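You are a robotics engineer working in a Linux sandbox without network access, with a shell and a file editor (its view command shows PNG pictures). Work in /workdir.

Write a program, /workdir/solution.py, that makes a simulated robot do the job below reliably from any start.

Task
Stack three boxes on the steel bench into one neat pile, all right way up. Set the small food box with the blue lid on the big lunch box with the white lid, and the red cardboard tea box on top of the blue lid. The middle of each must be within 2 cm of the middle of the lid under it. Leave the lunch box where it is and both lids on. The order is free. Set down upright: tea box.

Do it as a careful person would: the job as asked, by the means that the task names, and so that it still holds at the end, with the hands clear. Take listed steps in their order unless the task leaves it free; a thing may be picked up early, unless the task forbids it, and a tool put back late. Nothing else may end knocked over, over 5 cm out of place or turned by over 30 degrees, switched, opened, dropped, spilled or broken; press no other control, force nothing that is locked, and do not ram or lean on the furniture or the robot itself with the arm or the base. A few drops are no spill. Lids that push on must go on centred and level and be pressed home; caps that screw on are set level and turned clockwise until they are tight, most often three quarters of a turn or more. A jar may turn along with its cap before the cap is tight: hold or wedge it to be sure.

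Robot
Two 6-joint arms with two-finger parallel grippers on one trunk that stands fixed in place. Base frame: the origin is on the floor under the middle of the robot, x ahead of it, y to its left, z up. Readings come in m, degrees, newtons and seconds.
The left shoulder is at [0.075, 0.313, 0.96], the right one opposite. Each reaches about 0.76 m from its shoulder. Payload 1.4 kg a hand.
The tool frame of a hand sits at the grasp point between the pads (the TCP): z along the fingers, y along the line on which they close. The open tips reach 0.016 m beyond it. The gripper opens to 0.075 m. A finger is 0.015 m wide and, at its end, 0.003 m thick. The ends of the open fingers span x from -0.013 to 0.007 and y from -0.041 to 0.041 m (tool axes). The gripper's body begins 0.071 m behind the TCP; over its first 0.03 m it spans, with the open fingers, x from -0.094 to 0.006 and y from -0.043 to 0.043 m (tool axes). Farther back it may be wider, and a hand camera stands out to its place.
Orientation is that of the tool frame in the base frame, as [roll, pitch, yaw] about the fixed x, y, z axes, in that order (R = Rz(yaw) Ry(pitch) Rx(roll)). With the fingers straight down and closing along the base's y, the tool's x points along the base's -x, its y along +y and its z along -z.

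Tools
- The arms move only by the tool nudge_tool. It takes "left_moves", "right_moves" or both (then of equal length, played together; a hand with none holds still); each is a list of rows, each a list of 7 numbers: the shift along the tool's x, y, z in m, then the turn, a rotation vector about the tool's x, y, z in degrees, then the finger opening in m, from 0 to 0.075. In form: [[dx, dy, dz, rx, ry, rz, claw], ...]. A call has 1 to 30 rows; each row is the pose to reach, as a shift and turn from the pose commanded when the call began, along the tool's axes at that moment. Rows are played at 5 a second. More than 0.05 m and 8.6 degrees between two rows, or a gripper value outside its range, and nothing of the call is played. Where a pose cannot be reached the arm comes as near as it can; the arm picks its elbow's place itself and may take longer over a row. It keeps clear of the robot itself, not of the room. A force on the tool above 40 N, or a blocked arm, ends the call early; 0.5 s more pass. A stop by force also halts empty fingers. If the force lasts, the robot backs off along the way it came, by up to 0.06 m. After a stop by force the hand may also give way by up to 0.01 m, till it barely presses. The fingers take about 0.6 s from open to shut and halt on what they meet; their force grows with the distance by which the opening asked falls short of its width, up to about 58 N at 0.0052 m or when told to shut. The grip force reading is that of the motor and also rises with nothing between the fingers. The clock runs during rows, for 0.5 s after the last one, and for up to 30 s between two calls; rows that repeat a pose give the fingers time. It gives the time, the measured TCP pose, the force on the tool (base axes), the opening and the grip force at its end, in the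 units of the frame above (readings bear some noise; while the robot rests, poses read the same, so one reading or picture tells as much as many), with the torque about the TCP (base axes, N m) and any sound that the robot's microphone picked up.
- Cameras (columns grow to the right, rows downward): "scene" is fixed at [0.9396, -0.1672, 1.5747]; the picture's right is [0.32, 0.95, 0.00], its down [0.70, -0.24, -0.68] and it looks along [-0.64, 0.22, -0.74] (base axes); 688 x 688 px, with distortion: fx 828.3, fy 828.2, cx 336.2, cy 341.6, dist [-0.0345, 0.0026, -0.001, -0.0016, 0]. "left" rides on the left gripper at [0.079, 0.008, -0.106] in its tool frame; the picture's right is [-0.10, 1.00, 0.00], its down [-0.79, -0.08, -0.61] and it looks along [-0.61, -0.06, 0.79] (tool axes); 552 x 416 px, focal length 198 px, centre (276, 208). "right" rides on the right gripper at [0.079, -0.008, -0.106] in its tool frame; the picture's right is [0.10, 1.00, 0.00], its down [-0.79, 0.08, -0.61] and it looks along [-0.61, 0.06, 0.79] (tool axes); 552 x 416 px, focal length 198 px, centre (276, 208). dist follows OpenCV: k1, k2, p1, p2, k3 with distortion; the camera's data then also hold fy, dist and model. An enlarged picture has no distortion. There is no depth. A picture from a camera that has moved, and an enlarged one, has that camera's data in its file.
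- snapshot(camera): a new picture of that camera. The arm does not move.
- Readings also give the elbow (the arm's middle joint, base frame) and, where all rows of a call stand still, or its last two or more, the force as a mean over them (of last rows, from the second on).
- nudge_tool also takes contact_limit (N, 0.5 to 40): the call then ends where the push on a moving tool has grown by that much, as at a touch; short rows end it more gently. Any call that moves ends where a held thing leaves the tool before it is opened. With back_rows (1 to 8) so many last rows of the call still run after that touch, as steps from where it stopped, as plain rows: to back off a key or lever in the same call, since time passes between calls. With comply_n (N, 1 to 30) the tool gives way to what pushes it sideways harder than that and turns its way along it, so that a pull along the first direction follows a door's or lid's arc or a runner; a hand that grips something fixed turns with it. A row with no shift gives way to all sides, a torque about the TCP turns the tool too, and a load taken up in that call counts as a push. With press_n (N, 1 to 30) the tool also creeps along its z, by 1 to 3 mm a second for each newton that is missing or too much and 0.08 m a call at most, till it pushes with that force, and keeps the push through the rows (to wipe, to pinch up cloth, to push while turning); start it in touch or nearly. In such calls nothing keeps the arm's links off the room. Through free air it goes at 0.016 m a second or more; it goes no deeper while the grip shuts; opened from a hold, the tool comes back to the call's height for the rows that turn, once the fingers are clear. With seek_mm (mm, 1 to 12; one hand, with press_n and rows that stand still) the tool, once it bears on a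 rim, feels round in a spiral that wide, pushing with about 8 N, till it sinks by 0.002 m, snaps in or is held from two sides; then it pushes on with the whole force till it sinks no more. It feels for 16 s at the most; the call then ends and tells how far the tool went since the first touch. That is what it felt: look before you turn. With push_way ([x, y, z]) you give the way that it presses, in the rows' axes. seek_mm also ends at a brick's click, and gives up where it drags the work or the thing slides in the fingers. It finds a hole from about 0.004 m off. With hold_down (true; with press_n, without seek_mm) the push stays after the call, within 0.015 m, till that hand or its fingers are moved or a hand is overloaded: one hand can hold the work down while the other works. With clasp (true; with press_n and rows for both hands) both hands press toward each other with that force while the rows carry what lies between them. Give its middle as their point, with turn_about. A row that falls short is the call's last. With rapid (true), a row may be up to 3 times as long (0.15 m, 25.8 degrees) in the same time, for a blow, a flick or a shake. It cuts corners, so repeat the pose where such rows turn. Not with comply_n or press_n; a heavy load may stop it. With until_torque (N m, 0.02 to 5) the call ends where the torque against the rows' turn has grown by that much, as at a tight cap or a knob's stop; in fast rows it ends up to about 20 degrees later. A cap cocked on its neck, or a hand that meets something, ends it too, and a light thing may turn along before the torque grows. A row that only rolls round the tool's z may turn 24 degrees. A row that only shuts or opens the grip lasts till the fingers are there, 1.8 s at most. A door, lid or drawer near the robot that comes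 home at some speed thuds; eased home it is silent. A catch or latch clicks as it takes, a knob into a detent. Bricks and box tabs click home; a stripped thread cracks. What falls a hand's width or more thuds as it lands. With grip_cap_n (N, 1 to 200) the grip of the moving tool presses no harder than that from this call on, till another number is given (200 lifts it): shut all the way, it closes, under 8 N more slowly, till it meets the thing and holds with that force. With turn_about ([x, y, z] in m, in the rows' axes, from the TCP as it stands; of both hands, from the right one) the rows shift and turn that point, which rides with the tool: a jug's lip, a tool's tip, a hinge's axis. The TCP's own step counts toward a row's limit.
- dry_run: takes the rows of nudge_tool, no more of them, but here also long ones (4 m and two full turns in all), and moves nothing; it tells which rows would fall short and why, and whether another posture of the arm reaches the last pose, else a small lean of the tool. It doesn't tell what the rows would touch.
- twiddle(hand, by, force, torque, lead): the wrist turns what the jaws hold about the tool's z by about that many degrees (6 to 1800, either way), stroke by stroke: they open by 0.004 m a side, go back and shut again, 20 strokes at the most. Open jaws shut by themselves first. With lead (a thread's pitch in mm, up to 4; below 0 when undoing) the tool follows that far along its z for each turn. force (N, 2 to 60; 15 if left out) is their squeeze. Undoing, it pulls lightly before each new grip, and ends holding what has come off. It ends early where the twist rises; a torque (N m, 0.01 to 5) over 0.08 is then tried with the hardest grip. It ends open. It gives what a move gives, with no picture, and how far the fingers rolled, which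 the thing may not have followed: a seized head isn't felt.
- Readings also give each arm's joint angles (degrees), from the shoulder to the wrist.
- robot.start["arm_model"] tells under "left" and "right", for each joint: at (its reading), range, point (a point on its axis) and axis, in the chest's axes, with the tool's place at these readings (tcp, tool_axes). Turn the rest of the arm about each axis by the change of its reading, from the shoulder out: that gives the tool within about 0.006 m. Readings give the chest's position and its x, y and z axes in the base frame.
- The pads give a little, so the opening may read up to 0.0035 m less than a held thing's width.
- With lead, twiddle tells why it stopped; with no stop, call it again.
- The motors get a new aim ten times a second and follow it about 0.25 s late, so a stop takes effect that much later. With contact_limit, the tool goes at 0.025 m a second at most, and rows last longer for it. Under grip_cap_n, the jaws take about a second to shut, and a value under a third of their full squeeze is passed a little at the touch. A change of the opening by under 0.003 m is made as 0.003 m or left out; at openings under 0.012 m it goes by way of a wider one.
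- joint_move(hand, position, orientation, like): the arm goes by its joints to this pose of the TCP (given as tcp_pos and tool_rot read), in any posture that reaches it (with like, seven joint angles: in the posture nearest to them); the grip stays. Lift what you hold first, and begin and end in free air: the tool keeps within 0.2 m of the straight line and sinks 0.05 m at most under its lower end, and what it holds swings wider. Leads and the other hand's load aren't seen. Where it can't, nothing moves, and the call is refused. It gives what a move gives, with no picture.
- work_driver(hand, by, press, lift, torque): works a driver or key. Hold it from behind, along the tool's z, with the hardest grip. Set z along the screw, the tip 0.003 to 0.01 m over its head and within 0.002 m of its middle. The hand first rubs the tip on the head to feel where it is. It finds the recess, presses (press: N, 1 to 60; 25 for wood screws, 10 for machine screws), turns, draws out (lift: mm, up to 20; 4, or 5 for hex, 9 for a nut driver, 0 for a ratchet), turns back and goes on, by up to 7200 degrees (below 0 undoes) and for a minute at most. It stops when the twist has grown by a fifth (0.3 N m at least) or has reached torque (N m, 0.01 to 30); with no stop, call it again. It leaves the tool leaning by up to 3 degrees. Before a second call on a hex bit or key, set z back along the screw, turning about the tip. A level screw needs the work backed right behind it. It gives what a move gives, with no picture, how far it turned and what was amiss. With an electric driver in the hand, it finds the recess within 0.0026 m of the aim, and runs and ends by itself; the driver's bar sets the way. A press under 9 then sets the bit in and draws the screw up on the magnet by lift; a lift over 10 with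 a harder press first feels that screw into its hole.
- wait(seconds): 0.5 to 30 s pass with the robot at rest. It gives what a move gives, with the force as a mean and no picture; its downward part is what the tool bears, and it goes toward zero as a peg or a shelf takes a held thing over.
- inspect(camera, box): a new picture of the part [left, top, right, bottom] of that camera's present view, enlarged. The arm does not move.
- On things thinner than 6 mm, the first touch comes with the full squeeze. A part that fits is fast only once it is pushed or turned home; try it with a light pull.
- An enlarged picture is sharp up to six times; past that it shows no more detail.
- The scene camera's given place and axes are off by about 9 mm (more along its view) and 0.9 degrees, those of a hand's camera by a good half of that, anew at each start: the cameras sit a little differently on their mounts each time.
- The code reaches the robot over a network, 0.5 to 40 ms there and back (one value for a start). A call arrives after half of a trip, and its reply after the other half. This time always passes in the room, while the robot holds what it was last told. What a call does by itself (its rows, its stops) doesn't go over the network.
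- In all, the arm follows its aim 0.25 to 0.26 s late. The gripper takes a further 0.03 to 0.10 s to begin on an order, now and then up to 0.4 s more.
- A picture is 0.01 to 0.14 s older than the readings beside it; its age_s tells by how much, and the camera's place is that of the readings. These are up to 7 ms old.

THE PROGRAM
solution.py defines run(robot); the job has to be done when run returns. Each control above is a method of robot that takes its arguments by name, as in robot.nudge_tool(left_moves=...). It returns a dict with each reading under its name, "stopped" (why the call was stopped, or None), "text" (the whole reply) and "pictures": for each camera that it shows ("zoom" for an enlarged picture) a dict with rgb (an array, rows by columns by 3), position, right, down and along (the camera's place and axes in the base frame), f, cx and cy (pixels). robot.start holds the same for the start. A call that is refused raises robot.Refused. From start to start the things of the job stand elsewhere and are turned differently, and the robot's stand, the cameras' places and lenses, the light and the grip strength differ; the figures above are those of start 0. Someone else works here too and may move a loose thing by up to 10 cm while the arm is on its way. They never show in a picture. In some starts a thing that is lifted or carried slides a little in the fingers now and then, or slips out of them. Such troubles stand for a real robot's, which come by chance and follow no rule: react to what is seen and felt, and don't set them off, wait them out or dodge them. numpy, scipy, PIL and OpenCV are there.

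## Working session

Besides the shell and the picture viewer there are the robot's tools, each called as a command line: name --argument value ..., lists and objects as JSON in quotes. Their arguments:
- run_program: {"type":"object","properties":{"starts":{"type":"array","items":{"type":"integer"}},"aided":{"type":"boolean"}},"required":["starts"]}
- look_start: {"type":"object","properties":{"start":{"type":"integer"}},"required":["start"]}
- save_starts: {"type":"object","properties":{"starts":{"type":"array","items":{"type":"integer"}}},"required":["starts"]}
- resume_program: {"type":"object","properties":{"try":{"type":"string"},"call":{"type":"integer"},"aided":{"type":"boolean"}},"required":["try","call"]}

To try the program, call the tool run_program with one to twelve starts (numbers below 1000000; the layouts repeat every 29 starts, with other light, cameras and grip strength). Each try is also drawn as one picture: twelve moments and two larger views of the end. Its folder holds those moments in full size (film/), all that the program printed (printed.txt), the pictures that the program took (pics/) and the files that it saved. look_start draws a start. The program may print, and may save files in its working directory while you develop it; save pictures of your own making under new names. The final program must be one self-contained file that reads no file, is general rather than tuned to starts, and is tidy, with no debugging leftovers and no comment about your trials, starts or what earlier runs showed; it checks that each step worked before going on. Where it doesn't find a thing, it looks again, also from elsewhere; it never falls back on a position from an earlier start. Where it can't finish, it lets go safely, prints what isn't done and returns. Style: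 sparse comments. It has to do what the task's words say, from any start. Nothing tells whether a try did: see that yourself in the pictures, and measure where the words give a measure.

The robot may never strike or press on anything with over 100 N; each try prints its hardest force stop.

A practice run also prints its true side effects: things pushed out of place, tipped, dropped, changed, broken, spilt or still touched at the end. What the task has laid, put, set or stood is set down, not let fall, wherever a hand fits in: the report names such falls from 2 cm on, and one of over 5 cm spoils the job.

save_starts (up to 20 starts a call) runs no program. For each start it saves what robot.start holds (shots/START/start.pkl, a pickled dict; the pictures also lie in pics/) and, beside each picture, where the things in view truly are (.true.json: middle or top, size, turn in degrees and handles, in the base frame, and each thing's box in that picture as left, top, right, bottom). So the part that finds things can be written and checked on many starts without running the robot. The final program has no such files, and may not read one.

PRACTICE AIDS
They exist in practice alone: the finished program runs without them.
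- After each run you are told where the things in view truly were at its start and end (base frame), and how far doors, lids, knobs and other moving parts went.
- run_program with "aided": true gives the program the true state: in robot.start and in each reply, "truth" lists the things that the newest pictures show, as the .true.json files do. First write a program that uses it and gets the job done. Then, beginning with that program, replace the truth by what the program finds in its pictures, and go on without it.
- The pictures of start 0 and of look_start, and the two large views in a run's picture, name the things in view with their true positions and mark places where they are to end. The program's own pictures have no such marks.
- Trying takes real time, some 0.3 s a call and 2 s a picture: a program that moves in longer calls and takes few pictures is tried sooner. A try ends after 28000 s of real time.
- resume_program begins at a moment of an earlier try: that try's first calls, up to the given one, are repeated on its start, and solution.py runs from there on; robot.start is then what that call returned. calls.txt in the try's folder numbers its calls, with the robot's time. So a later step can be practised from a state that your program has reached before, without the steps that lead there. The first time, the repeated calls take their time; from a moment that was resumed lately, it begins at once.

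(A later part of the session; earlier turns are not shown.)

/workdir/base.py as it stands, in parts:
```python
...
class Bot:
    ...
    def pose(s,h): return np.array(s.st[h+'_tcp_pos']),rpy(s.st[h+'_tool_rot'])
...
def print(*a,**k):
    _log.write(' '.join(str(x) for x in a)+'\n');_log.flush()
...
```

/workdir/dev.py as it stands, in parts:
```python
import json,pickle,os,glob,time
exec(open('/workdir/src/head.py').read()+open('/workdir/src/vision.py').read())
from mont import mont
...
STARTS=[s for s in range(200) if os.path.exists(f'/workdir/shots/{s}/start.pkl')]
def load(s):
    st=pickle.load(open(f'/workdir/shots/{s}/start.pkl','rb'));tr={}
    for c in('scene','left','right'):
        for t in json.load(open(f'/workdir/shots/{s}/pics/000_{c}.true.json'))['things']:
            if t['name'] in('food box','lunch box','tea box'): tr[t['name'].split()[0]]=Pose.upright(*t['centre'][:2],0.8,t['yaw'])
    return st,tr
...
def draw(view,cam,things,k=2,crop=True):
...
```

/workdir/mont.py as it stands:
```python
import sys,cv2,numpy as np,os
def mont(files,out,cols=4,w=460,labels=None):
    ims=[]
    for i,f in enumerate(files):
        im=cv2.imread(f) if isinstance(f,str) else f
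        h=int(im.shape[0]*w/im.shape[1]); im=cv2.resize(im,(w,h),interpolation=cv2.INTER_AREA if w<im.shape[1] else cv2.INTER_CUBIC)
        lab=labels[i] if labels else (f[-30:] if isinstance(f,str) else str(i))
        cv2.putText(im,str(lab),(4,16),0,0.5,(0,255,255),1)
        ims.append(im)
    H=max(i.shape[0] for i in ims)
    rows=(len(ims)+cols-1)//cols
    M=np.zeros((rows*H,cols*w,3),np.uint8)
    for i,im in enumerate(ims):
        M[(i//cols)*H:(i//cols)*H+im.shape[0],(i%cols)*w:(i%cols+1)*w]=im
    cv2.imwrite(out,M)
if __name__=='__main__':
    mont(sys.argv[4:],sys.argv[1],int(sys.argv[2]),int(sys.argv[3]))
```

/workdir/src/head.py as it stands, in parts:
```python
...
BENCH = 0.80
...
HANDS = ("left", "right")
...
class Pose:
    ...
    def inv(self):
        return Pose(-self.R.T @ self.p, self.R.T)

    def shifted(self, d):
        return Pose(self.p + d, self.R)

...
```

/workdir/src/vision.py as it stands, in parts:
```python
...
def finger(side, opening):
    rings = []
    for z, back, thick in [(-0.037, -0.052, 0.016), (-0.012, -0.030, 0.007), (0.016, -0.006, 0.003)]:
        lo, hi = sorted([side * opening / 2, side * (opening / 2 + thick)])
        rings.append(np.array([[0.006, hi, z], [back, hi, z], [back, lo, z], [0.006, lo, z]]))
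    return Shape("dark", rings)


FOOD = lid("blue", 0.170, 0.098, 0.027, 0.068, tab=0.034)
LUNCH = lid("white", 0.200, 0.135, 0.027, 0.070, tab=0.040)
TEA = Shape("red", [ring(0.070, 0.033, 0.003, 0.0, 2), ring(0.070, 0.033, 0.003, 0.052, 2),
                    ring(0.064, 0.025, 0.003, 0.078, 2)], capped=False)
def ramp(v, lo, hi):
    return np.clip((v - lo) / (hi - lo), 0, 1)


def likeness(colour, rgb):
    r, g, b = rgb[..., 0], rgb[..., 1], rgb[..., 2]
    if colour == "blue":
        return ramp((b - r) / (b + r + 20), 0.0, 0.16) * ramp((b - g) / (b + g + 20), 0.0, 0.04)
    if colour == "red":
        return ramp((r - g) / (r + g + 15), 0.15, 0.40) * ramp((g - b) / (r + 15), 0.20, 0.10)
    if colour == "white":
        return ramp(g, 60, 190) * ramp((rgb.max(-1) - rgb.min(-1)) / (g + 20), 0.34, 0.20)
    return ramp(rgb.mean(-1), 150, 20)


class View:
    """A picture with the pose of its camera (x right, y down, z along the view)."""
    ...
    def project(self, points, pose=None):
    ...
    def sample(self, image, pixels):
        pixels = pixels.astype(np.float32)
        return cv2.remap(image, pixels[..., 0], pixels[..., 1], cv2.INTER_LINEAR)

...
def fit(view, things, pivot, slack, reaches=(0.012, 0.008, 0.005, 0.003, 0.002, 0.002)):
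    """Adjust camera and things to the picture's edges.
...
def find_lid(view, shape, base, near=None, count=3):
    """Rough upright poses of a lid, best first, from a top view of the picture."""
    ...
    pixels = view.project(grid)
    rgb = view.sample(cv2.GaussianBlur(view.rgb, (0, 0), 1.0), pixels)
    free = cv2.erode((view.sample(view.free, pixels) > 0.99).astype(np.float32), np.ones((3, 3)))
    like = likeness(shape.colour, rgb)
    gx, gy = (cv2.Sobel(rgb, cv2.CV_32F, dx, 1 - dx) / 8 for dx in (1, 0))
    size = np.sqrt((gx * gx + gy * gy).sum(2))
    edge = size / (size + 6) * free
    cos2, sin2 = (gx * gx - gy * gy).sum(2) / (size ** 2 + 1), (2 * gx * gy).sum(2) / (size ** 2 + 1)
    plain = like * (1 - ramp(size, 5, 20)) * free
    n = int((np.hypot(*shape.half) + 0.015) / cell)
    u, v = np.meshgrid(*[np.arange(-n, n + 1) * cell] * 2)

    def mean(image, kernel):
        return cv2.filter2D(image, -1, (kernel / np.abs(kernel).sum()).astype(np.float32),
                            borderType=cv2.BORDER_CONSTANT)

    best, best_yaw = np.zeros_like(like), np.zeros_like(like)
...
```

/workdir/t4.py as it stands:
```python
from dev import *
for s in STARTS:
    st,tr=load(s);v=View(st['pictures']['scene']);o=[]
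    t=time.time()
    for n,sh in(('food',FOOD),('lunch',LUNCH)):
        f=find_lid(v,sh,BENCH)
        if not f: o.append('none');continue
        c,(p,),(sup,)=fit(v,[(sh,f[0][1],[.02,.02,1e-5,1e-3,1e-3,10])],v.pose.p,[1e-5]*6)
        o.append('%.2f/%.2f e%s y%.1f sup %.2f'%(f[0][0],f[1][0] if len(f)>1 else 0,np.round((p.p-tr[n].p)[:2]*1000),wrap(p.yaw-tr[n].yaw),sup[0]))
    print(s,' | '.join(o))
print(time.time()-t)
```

```bash
cd /workdir && cat base.py && cat exp.py && cat kin.py && cat t3.py && ls runs
```

```text
import numpy as np
from scipy.spatial.transform import Rotation as Rot
np.set_printoptions(precision=4,suppress=True,linewidth=170)
def rpy(r): return Rot.from_euler('xyz',r,degrees=True).as_matrix()
def to_rpy(R): return [float(v) for v in Rot.from_matrix(R).as_euler('xyz',degrees=True)]
def frame(z,y):
    z=np.array(z,float);z/=np.linalg.norm(z);y=np.array(y,float);y-=z*(y@z);y/=np.linalg.norm(y)
    return np.column_stack([np.cross(y,z),y,z])
def rotv(v): return Rot.from_rotvec(v,degrees=True).as_matrix()
class Bot:
    def __init__(s,robot):
        s.r=robot;s.st=robot.start;s.claw={h:float(s.st[h+'_width']) for h in('left','right')}
        s.cmd={h:s.pose(h) for h in s.claw};s.rec=open('rec.jsonl','w')
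    def pose(s,h): return np.array(s.st[h+'_tcp_pos']),rpy(s.st[h+'_tool_rot'])
    def jm(s,h,p,R):
        s.st=s.r.joint_move(hand=h,position=[float(v) for v in p],orientation=to_rpy(R));s.cmd[h]=(np.array(p),R);s.log('jm',[h])
    def move(s,goals,step=0.03,turn=7,hold=1,tag='',**kw):
        plan={};n=1
        for h,g in goals.items():
            p0,R0=s.cmd[h];p,R,c=(list(g)+[None,None])[:3]
            p=p0 if p is None else np.array(p);R=R0 if R is None else R
            d=R0.T@(p-p0);w=Rot.from_matrix(R0.T@R).as_rotvec(degrees=True);s.cmd[h]=(p,R)
            if c is not None: s.claw[h]=c
            plan[h]=(d,w);n=max(n,int(np.ceil(np.linalg.norm(d)/step)),int(np.ceil(np.linalg.norm(w)/turn)))
        n=min(n,30-hold)
        args={h+'_moves':[[*map(float,d*min(1,i/n)),*map(float,w*min(1,i/n)),s.claw[h]] for i in range(1,n+hold+1)] for h,(d,w) in plan.items()}
        s.st=s.r.nudge_tool(**args,**kw);s.log(tag,goals);return s.st
    def log(s,tag,hs):
        st=s.st
        for h in hs:
            p,R=s.pose(h);cp,cR=s.cmd[h]
            print('%-6s'%tag,h[0],st['time_s'],st[h+'_tcp_pos'],'lag',np.round((cp-p)*1000,1),np.round(Rot.from_matrix(cR@R.T).as_rotvec(degrees=True),1),'F',st[h+'_wrist_force'],'w',st[h+'_width'],st[h+'_finger_force'],st['stopped'] or '')
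            s.rec.write(json.dumps(dict(tag=tag,h=h,cp=cp.tolist(),cR=cR.tolist(),p=p.tolist(),R=R.tolist(),q=st[h+'_joint angles'],F=st[h+'_wrist_force'],T=st[h+'_ft_torque']))+'\n');s.rec.flush()
import sys,json
_log=open('log.txt','w')
def print(*a,**k):
    _log.write(' '.join(str(x) for x in a)+'\n');_log.flush()
def project(cam,P):
    d=np.asarray(P,float)-cam['position'];z=d@cam['along'];x=d@cam['right']/z;y=d@cam['down']/z
    if 'dist' in cam:
        k1,k2,p1,p2,k3=cam['dist'];r2=x*x+y*y;k=1+k1*r2+k2*r2**2+k3*r2**3
        x,y=x*k+2*p1*x*y+p2*(r2+2*x*x),y*k+p1*(r2+2*y*y)+2*p2*x*y
    return np.stack([cam['cx']+cam['f']*x,cam['cy']+cam.get('fy',cam['f'])*y],-1)
R0=np.diag([-1.,1,-1])
def truth(robot,names=('food box','lid','lunch box')):
    r=robot.snapshot(camera='scene')
    print('   T',' | '.join('%s %s y%s t%s'%(t['name'][:4],t['centre'],t['yaw'],t['tilt']) for t in r['truth'] if t['name'] in names))
def run(robot):
    b=Bot(robot)
    b.move({'right':(b.pose('right')[0]*[1,1,0]+[0,0,1.0],)},tag='up')
    def ori(az,dip,g): return rotv([0,0,az])@rotv([0,-(90-dip),0])@R0@rotv([0,0,g])
    Rs={'left':ori(-45,42,-35),'right':ori(38,42,35)}
    sg={'left':1,'right':-1}
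    def look():
        tr={t['name']:t for t in robot.snapshot(camera='scene')['truth']}
        c=np.array(tr['food box']['centre']);L=np.array(tr['lunch box']['centre']);c[2]=L[2]=0.854
        print('   T',[(n,tr[n]['centre'],tr[n]['yaw'],tr[n]['tilt']) for n in('food box','lunch box','tea box') if n in tr])
        return c,L
    def goal(c,out,up):
        return {h:(c+[-0.003,s*(0.089+out),up]-Rs[h]@[0,0,0.016],Rs[h],0.0) for h,s in sg.items()}
    c,L=look()
    g=goal(c,0.02,0.13)
    for h in sg: b.jm(h,*g[h][:2])
    b.move(goal(c,0.02,0.08),tag='pre',hold=3)
    robot.snapshot(camera='left');robot.snapshot(camera='right')
    c,L=look()
    b.move(goal(c,0.008,0.035),tag='pre')
    robot.snapshot(camera='left');robot.snapshot(camera='right')
    b.move(goal(c,0.006,0.0),tag='down',step=0.01)
    robot.snapshot(camera='left');robot.snapshot(camera='right')
    look()
    for o in (-0.004,-0.010,-0.016):
        b.move(goal(c,o,0.0),tag='in',step=0.005)
    look()
    robot.snapshot(camera='left');robot.snapshot(camera='right')
    o=-0.016
    b.move(goal(c,o,0.03),tag='lift',step=0.01);look()
    b.move(goal(c,o,0.095),tag='lift',step=0.015);look()
    b.move(goal((c+L)/2,o,0.095),tag='carry',step=0.02);look()
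    b.move(goal(L,o,0.095),tag='carry',step=0.02);look()
    robot.snapshot(camera='left');robot.snapshot(camera='right')
    for up in (0.08,0.07,0.062):
        b.move(goal(L,o,up),tag='lower',step=0.005)
    look()
    b.move(goal(L,0.02,0.068),tag='free',step=0.008)
    b.move(goal(L,0.03,0.15),tag='up');look()
import numpy as np
from scipy.spatial.transform import Rotation as Rot
from base import *
def turn(a,t):
    K=np.array([[0,-a[2],a[1]],[a[2],0,-a[0]],[-a[1],a[0],0]])
    return np.eye(3)+np.sin(t)*K+(1-np.cos(t))*K@K
class Model:
    J=[0,1,3,4,5,6]
    def __init__(s,start,hand):
        m=start['arm_model'][hand];J=s.J
        cp=np.array(start['chest position']);cR=np.array(start['chest axes']).T
        s.at=np.array(m['at'])[J];ax=np.array(m['axis'])[J]@cR.T;s.ax=ax/np.linalg.norm(ax,axis=1)[:,None];s.pt=np.array(m['point'])[J]@cR.T+cp;s.rg=np.array(m['range'])[J]
        s.p0=cR@m['tcp']+cp;s.R0=Rot.from_matrix(cR@np.array(m['tool_axes']).T).as_matrix()
    def fk(s,q):
        R=np.eye(3);t=np.zeros(3);P=[];A=[]
        for a,pt,d in zip(s.ax,s.pt,np.radians(q-s.at)):
            P.append(R@pt+t);A.append(R@a);r=turn(a,d)
            t=R@(pt-r@pt)+t;R=R@r
        return R@s.p0+t,R@s.R0,np.array(P),np.array(A)
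    def jac(s,q):
        p,R,P,A=s.fk(q);return np.vstack([np.cross(A,p-P).T,A.T])
    def ik(s,p,R,q0=None):
        q=np.array(s.at if q0 is None else q0,float)
        for i in range(60):
            pp,RR,P,A=s.fk(q)
            e=np.r_[p-pp,0.2*Rot.from_matrix(R@RR.T).as_rotvec()]
            if np.linalg.norm(e)<1e-4: break
            Jm=np.vstack([np.cross(A,pp-P).T,0.2*A.T])
            dq=np.degrees(np.linalg.solve(Jm.T@Jm+2e-4*np.eye(6),Jm.T@e))
            q=np.clip(q+dq*min(1,20/np.abs(dq).max()),s.rg[:,0],s.rg[:,1]);q[2]=max(q[2],15)
        return q,np.linalg.norm(e)
import pickle,numpy as np,itertools,builtins
from kin import *
print=builtins.print
st=pickle.load(open('shots/0/start.pkl','rb'))
Rm=Model(st,'right')
def seg(a,b,n=8): return np.linspace(a,b,n)
def hand(w):
    P=[]
    for s in(-1,1):
        prof=[((0.007,-0.006),0.003,0.016),((0.007,-0.03),0.006,-0.012),((0.007,-0.052),0.016,-0.037),((0.007,-0.094),0.023,-0.055),((0.007,-0.094),0.023,-0.07)]
        for (a,b) in zip(prof,prof[1:]):
            for k in(0,1):
                for t in(0,1): P.append(seg([a[0][k],s*(w/2+t*a[1]),a[2]],[b[0][k],s*(w/2+t*b[1]),b[2]]))
        P.append(seg([0.007,s*(w/2+.023),-0.055],[-0.094,s*(w/2+.023),-0.055]))
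        for z in(-0.07,-0.088):P.append(seg([0.007,s*0.043,z],[-0.094,s*0.043,z]))
    P.append(seg([0.007,-0.043,-0.07],[0.007,0.043,-0.07]))
    P.append(seg([0,0,-0.113],[0.08,0,-0.113]))
    P.append(np.array(list(itertools.product((0.072,0.102),(-0.02,0.005),(-0.105,-0.135)))))
    return np.vstack(P)
def sdf(P,c,h,r):
    q=np.abs(P[:,:2]-c)-(np.array(h)-r);d=np.linalg.norm(np.maximum(q,0),axis=1)+np.minimum(q.max(1),0)-r
    z=P[:,2]-0.87
    return np.hypot(np.maximum(d,0),np.maximum(z,0))+np.minimum(np.maximum(d,z),0)
H=hand(0)
for fx,fy,extra in [(0.48,0.22,0),(0.48,0.27,0),(0.53,0.27,0),(0.48,0.22,0.025),(0.48,0.27,0.025),(0.53,0.27,0.025)]:
    res=[]
    for az in range(20,71,10):
      for dip in range(25,61,5):
        for g in range(0,91,10):
            R=rotv([0,0,az])@rotv([0,-(90-dip),0])@R0@rotv([0,0,g])
            W=(H-[0,0,0.016])@R.T
            up=W[(W[:,2]>0.008)&(W[:,2]<0.035)]
            hook=np.degrees(np.arctan((-(up[:,1]-W[np.abs(W[:,2])<0.008][:,1].max())/up[:,2]).min()))
            W=W+[fx,0,0.833];near=W[(W[:,2]>0.842)&(W[:,2]<0.868)]
            ty=fy+extra-0.087-near[:,1].max();W[:,1]+=ty
            cl=sdf(W,[fx+0.01,fy-0.23],[0.0675,0.1],0.028).min()
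            if hook<8 or cl<0.005: continue
            p=np.array([fx,ty,0.833])-0.016*R[:,2]
            q,e=Rm.ik(p+[0,0,0.02],R)
            if e<1e-3 and q[2]>28: res.append((round(hook),round(cl*1000),az,dip,g,[int(v) for v in q]))
    print(fx,fy,extra)
    for lo in (8,15,22,30):
        c=[r for r in res if r[0]>=lo]
        if c: print('   hook>=',lo,max(c,key=lambda r:r[1]))
003_start0
004_start0
005_start0
006_start0
007_start5
008_start24
009_start0
009_start5
```

```bash
cd /workdir && cat > t5.py <<'E'
from dev import *
ims=[]
for s in STARTS:
    st,tr=load(s);v=View(st['pictures']['scene'])
    c,(p,),(sup,)=fit(v,[(LUNCH,tr['lunch'],[1e-5]*6)],v.pose.p,[1e-5]*6)
    f=find_lid(v,LUNCH,BENCH)
    c,(p,),(sup,)=fit(v,[(LUNCH,f[0][1],[.02,.02,1e-5,1e-3,1e-3,10])],v.pose.p,[1e-5]*6)
    d=p.p-tr['lunch'].p
    def med(P):
        u=v.project(P);return np.median(v.sample(v.rgb,u[None])[0],0).astype(int)
    g=np.array([[x,y,0.066] for x in np.linspace(-.06,.06,7) for y in np.linspace(-.03,.03,5)])
    print(s,'blue',med(tr['food'](g)+d),'white',med(tr['lunch'](g)+d))
    if len(ims)<12: ims.append(draw(v,v.pose,[(FOOD,tr['food'].shifted(d)),(LUNCH,p),(TEA,tr['tea'].shifted(d))]))
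mont(ims,'v/a.png',4,480)
E
python3 t5.py
```

```text
0 blue [129 137 149] white [240 232 215]
1 blue [151 160 174] white [245 240 235]
2 blue [150 153 160] white [237 227 211]
3 blue [112 122 133] white [218 210 196]
4 blue [169 174 178] white [254 252 233]
5 blue [130 136 153] white [236 220 210]
6 blue [164 180 200] white [254 254 254]
7 blue [186 187 197] white [255 254 247]
8 blue [124 135 145] white [218 214 206]
9 blue [125 142 166] white [229 233 231]
10 blue [134 144 155] white [232 225 212]
11 blue [118 128 145] white [205 195 184]
12 blue [172 181 191] white [254 250 244]
13 blue [170 179 189] white [254 254 249]
14 blue [140 148 157] white [239 231 217]
15 blue [148 162 174] white [239 238 232]
16 blue [148 155 168] white [254 247 237]
17 blue [149 155 163] white [252 243 230]
18 blue [111 121 135] white [211 205 196]
19 blue [124 135 158] white [210 206 205]
20 blue [159 166 180] white [243 238 230]
21 blue [145 155 170] white [250 244 232]
23 blue [127 141 154] white [219 219 209]
24 blue [144 157 173] white [224 226 224]
25 blue [144 157 169] white [234 233 226]
27 blue [130 137 148] white [227 214 198]
28 blue [150 165 179] white [254 254 245]
29 blue [127 137 146] white [247 235 220]
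30 blue [143 145 153] white [212 205 198]
31 blue [145 156 170] white [237 232 224]
32 blue [147 157 172] white [244 242 233]
33 blue [160 168 180] white [240 238 231]
34 blue [121 132 154] white [229 220 215]
35 blue [115 130 152] white [216 215 212]
36 blue [132 144 159] white [238 231 220]
37 blue [124 135 154] white [235 230 224]
38 blue [140 152 167] white [243 238 228]
39 blue [154 160 176] white [250 237 228]
```

View /workdir/v/a.png

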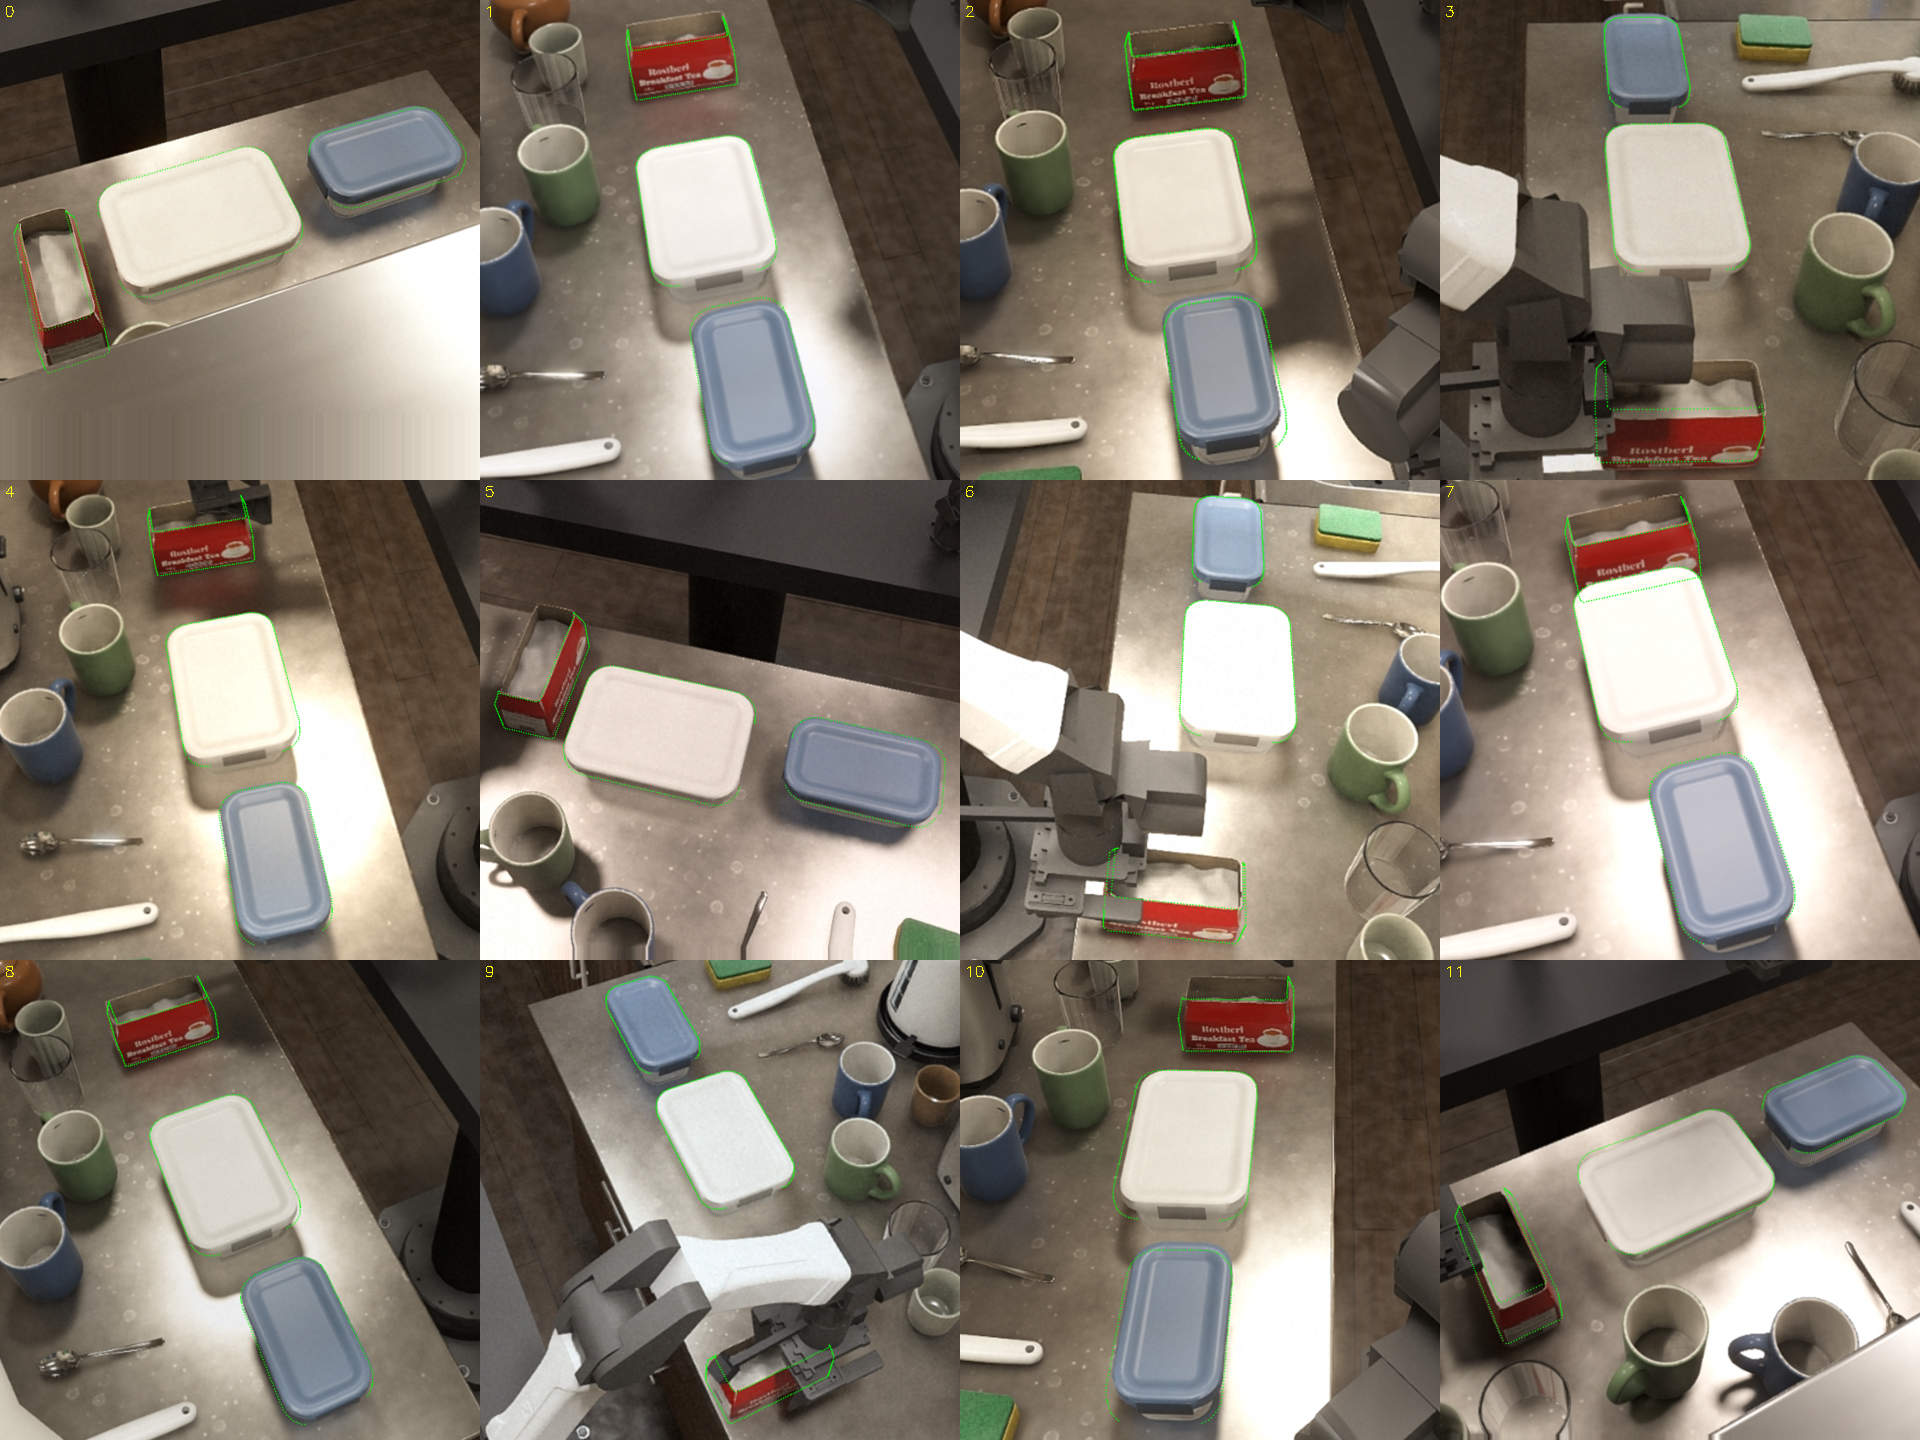

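```bash
cd /workdir && ls runs/009_start0/pics runs/009_start5/pics | head -80 | tr '\n' ' ' && python3 - <<'E'
from mont import mont
import glob
f=sorted(glob.glob('runs/009_start5/pics/*_left.png')+glob.glob('runs/009_start5/pics/*_right.png'))
print(f)
mont(f[:8]+['shots/3/pics/000_right.png'],'v/a.png',3,640)
E
```

```text
runs/009_start0/pics: 000_left.json 000_left.png 000_right.json 000_right.png 000_scene.json 000_scene.png 002_scene.json 002_scene.png 006_left.json 006_left.png 007_right.json 007_right.png 008_scene.json 008_scene.png 010_left.json 010_left.png 011_right.json 011_right.png 013_left.json 013_left.png 014_right.json 014_right.png 015_scene.json 015_scene.png 019_scene.json 019_scene.png 020_left.json 020_left.png 021_right.json 021_right.png 023_scene.json 023_scene.png 025_scene.json 025_scene.png 027_scene.json 027_scene.png 029_scene.json 029_scene.png 030_left.json 030_left.png 031_right.json 031_right.png 035_scene.json 035_scene.png 038_scene.json 038_scene.png  runs/009_start5/pics: 000_left.json 000_left.png 000_right.json 000_right.png 000_scene.json 000_scene.png 002_scene.json 002_scene.png 006_left.json 006_left.png 007_right.json 007_right.png 008_scene.json 008_scene.png 010_left.json 010_left.png 011_right.json 011_right.png 013_left.json 013_left.png 014_right.json 014_right.png 015_scene.json 015_scene.png 019_scene.json 019_scene.png 020_left.json 020_left.png 021_right.json 021_right.png 023_scene.json ['runs/009_start5/pics/000_left.png', 'runs/009_start5/pics/000_right.png', 'runs/009_start5/pics/006_left.png', 'runs/009_start5/pics/007_right.png', 'runs/009_start5/pics/010_left.png', 'runs/009_start5/pics/011_right.png', 'runs/009_start5/pics/013_left.png', 'runs/009_start5/pics/014_right.png', 'runs/009_start5/pics/020_left.png',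 'runs/009_start5/pics/021_right.png', 'runs/009_start5/pics/030_left.png', 'runs/009_start5/pics/031_right.png']
```

View /workdir/v/a.png

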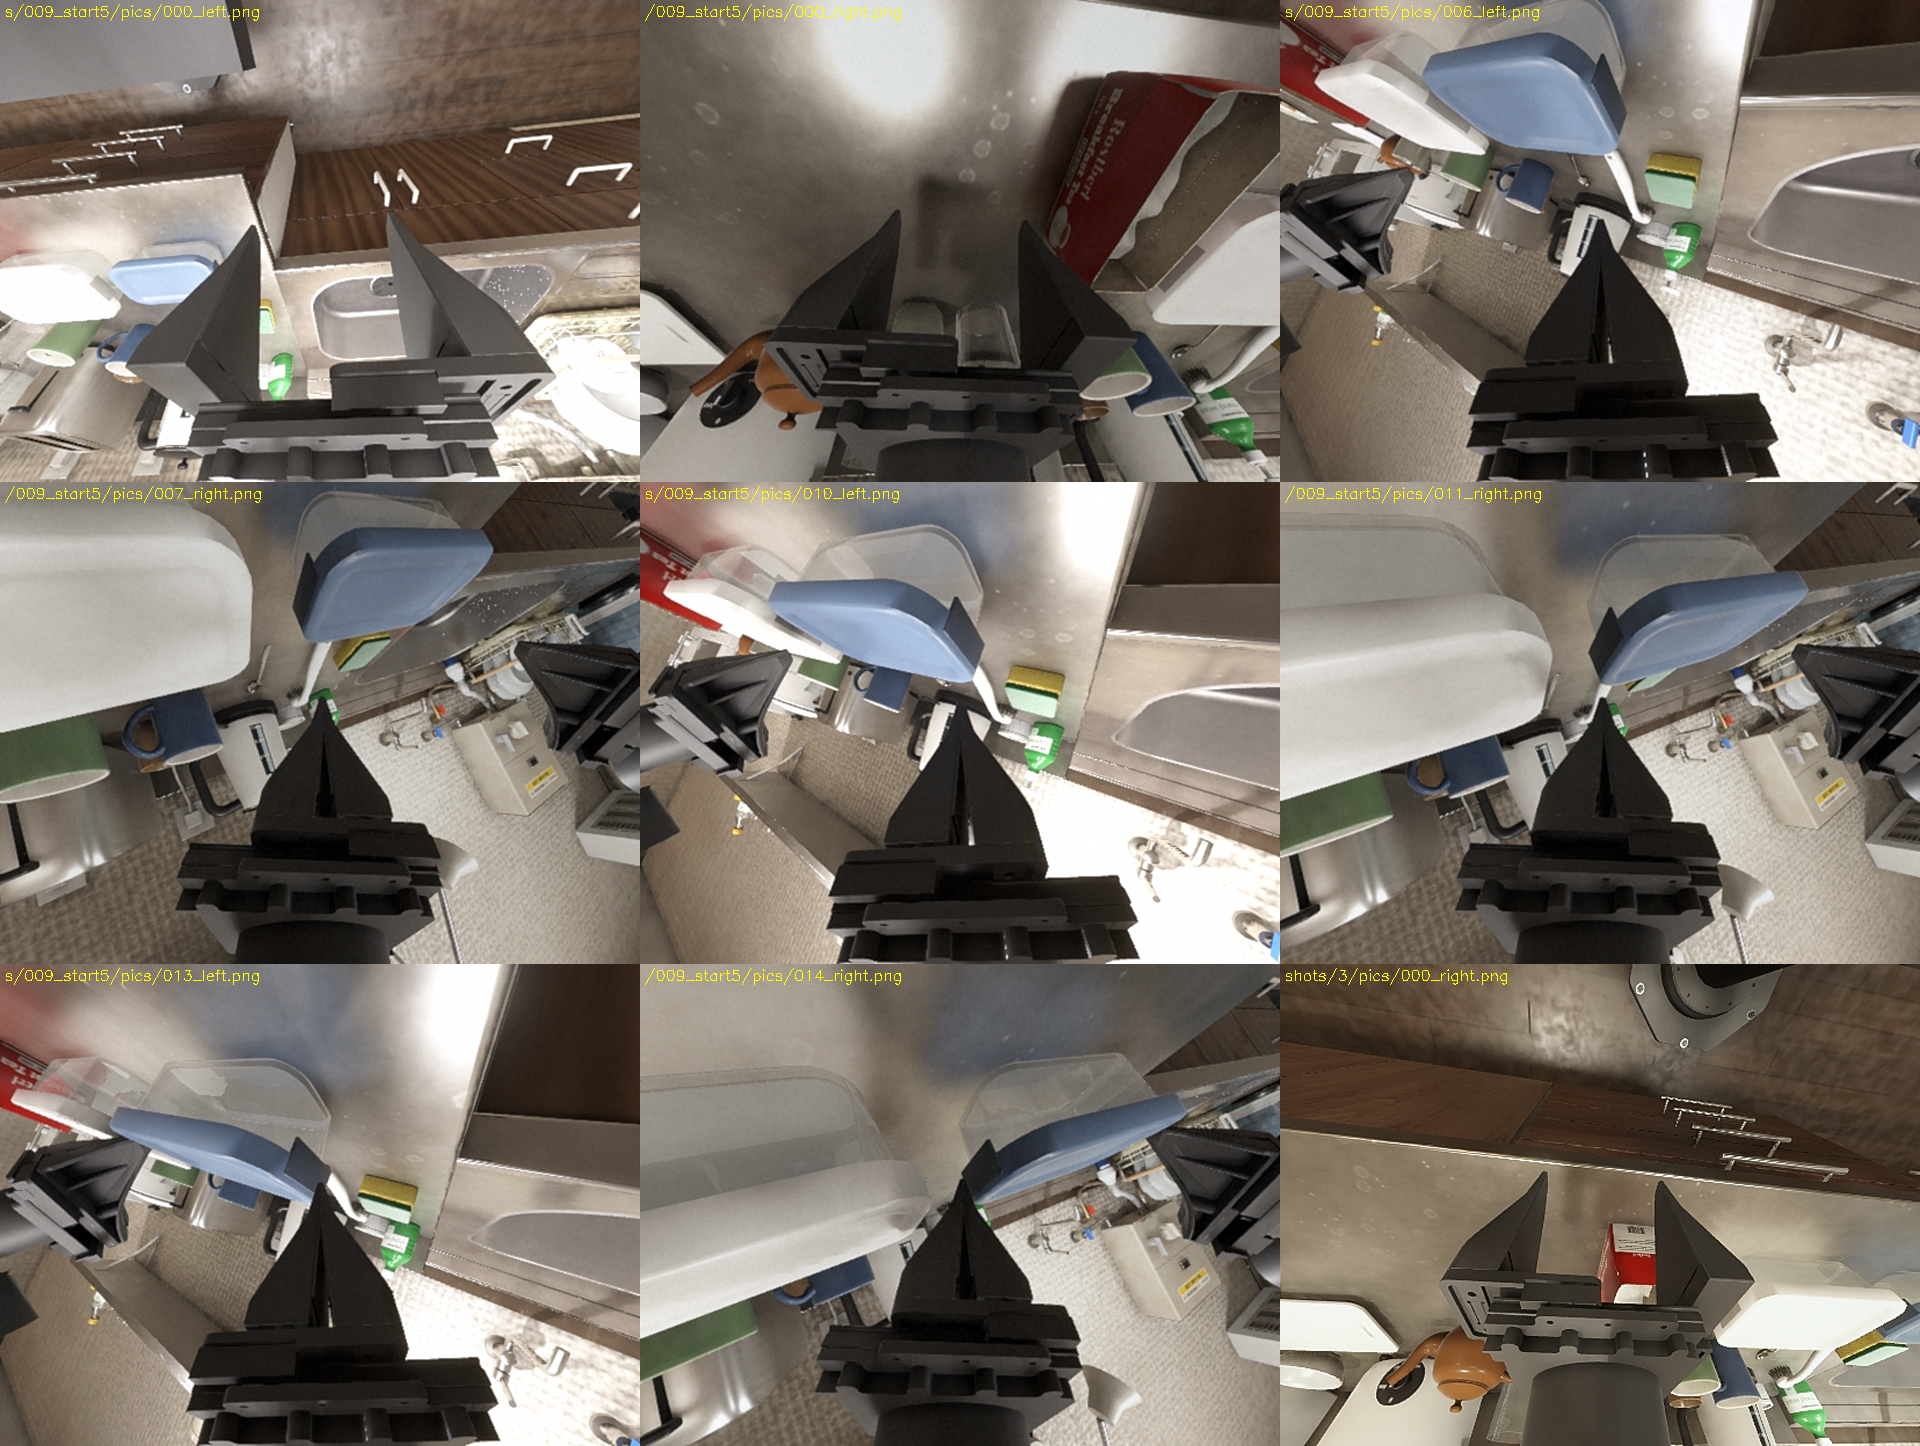

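```bash
cd /workdir && python3 - <<'E'
import re
s=open('src/vision.py').read()
s=s.replace("return ramp((b - r) / (b + r + 20), 0.0, 0.16) * ramp((b - g) / (b + g + 20), 0.0, 0.04)","return ramp((b - r) / (b + r + 20), -0.03, 0.10) * ramp((b - g) / (b + g + 20), -0.02, 0.015)")
s=s.replace("plain = like * (1 - ramp(size, 5, 20)) * free","plain = ramp(like, 0.1, 0.6 if shape.colour == 'blue' else 1.0) * (1 - ramp(size, 10, 30)) * free")
open('src/vision.py','w').write(s)
E
python3 t4.py
cat > t6.py <<'E'
from dev import *
def tool(st,h): return Pose(st[h+'_tcp_pos'],Rotation.from_euler('xyz',st[h+'_tool_rot'],degrees=True).as_matrix())
ims=[]
for s in STARTS[:6]:
    st,tr=load(s)
    for h in HANDS:
        v=View(st['pictures'][h]);T=tool(st,h);w=st[h+'_width']
        th=[(finger(k,w),T,[1e-6]*6) for k in(-1,1)]
        c,_,sup=fit(v,th,v.pose.p,[.005]*3+[.6]*3)
        print(s,h,w,(T.inv()*c).p-(T.inv()*v.pose).p,np.round(sup,2).ravel())
        ims.append(draw(v,c,[t[:2] for t in th],k=3))
mont(ims,'v/a.png',4,480)
E
python3 t6.py
```

```text
0 0.43/0.16 e[  3. -20.] y0.8 sup 0.64 | 0.48/0.27 e[  6. -18.] y0.9 sup 0.58
1 0.37/0.16 e[  8. -21.] y0.2 sup 0.99 | 0.61/0.28 e[  9. -26.] y0.2 sup 0.93
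2 0.20/0.08 e[-10.  28.] y0.9 sup 0.68 | 0.51/0.30 e[-10.  36.] y-0.2 sup 0.64
3 0.50/0.22 e[-1. 28.] y-0.8 sup 0.89 | 0.57/0.21 e[ 0. 20.] y0.9 sup 0.81
4 0.08/0.00 e[-28.  -2.] y0.9 sup 0.43 | 0.50/0.30 e[-25.  -0.] y1.4 sup 0.68
5 0.37/0.12 e[-17. -13.] y0.8 sup 0.69 | 0.57/0.25 e[-16.  -9.] y0.1 sup 0.58
6 0.49/0.20 e[-3. -0.] y-1.5 sup 0.81 | 0.57/0.32 e[-4. -1.] y-0.4 sup 0.98
7 0.16/0.06 e[-4. -2.] y-0.2 sup 0.95 | 0.58/0.33 e[-5. -3.] y-0.1 sup 0.97
8 0.38/0.13 e[-4. -8.] y0.2 sup 0.83 | 0.49/0.35 e[-3. -5.] y0.5 sup 0.67
9 0.49/0.21 e[-13.  15.] y-1.3 sup 0.90 | 0.61/0.21 e[-14.  14.] y-0.9 sup 0.80
10 0.28/0.13 e[10. 14.] y2.8 sup 0.54 | 0.46/0.22 e[12. 23.] y-0.7 sup 0.58
11 0.53/0.17 e[-16.  10.] y1.0 sup 0.82 | 0.50/0.28 e[-15.   5.] y-2.3 sup 0.59
12 0.23/0.11 e[ 7. 20.] y1.8 sup 0.56 | 0.42/0.22 e[ 6. 31.] y-2.4 sup 0.59
13 0.39/0.16 e[-16. -21.] y-0.8 sup 0.88 | 0.61/0.28 e[-19. -26.] y-0.6 sup 0.95
14 0.35/0.13 e[ 4. -4.] y2.3 sup 0.64 | 0.58/0.27 e[10. -3.] y0.7 sup 0.72
15 0.35/0.21 e[-13. -15.] y-0.0 sup 1.00 | 0.61/0.22 e[-14. -18.] y-0.1 sup 0.94
16 0.38/0.19 e[-16. -62.] y3.7 sup 0.43 | 0.32/0.18 e[-15. -53.] y1.1 sup 0.52
17 0.30/0.10 e[21.  6.] y-0.4 sup 0.84 | 0.50/0.25 e[21.  2.] y0.1 sup 0.95
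18 0.41/0.14 e[ 1. -3.] y-0.8 sup 0.75 | 0.55/0.22 e[-0. -2.] y-0.8 sup 0.69
19 0.38/0.15 e[20. 15.] y-0.8 sup 0.68 | 0.51/0.20 e[21. 20.] y-0.8 sup 0.66
20 0.36/0.14 e[-6. -7.] y0.6 sup 0.94 | 0.59/0.24 e[ -4. -11.] y0.6 sup 0.94
21 0.43/0.16 e[-24.  11.] y-0.8 sup 0.82 | 0.60/0.22 e[-27.  13.] y-0.7 sup 0.82
23 0.37/0.14 e[ -2. -12.] y0.2 sup 0.97 | 0.58/0.22 e[ -2. -16.] y0.1 sup 0.95
24 0.29/0.14 e[-8.  0.] y-0.4 sup 0.80 | 0.49/0.24 e[-10.   6.] y-0.3 sup 0.67
25 0.40/0.18 e[ 8. 21.] y1.1 sup 0.78 | 0.59/0.36 e[12. 24.] y0.5 sup 0.83
27 0.43/0.14 e[15. -1.] y0.4 sup 0.75 | 0.48/0.26 e[17. -3.] y-0.5 sup 0.73
28 0.55/0.20 e[13. -2.] y-0.6 sup 0.77 | 0.60/0.20 e[10. -4.] y-0.8 sup 0.73
29 0.40/0.16 e[-17. -23.] y0.1 sup 0.52 | 0.41/0.25 e[-14. -18.] y-0.9 sup 0.61
30 0.27/0.11 e[-0. -2.] y0.5 sup 0.80 | 0.55/0.34 e[1. 1.] y-0.5 sup 0.69
31 0.34/0.12 e[8. 7.] y0.4 sup 0.71 | 0.55/0.20 e[8. 9.] y-0.2 sup 0.78
32 0.44/0.17 e[  5. -14.] y-0.4 sup 0.84 | 0.61/0.22 e[  5. -17.] y-0.2 sup 0.91
33 0.31/0.12 e[ 5. 19.] y0.8 sup 0.51 | 0.45/0.23 e[ 8. 29.] y0.8 sup 0.61
34 0.41/0.14 e[11. 16.] y-1.0 sup 0.69 | 0.43/0.19 e[14. 22.] y0.5 sup 0.64
35 0.39/0.16 e[ -5. -14.] y-0.7 sup 0.90 | 0.60/0.22 e[ -9. -18.] y-1.2 sup 0.98
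36 0.37/0.18 e[-22.  16.] y-0.4 sup 0.52 | 0.50/0.20 e[-25.  24.] y1.4 sup 0.60
37 0.45/0.16 e[  5. -28.] y1.0 sup 0.64 | 0.53/0.20 e[  4. -21.] y-0.3 sup 0.60
38 0.47/0.18 e[ 16. -11.] y0.0 sup 0.95 | 0.61/0.26 e[ 16. -17.] y0.4 sup 0.90
39 0.30/0.13 e[-5. 17.] y0.4 sup 0.49 | 0.49/0.28 e[-6. 26.] y-1.6 sup 0.64
1.6205217838287354
0 left 0.075 [-0.0025 -0.0021  0.0052] [0.63 0.17 0.24 0.17]
0 right 0.075 [ 0.0069  0.0012 -0.0008] [0.57 0.17 0.67 0.17]
1 left 0.075 [0.0008 0.0027 0.0008] [0.71 0.18 0.03 0.17]
1 right 0.075 [ 0.0003  0.0011 -0.0008] [0.49 0.17 0.67 0.18]
2 left 0.0749 [ 0.0011 -0.0026  0.002 ] [0.68 0.17 0.14 0.17]
2 right 0.0749 [ 0.0002 -0.002  -0.0046] [0.4  0.17 0.7  0.18]
3 left 0.0751 [-0.0014 -0.001  -0.0015] [0.7  0.18 0.02 0.17]
3 right 0.0751 [ 0.0037 -0.003  -0.0097] [0.62 0.17 0.61 0.18]
4 left 0.0749 [-0.0017  0.0012 -0.0013] [0.7  0.18 0.13 0.17]
4 right 0.0749 [ 0.0021 -0.0016  0.0032] [0.65 0.17 0.57 0.18]
5 left 0.075 [0.0012 0.0028 0.002 ] [0.71 0.18 0.03 0.17]
5 right 0.075 [-0.0029 -0.0008  0.0024] [0.61 0.17 0.4  0.17]
```

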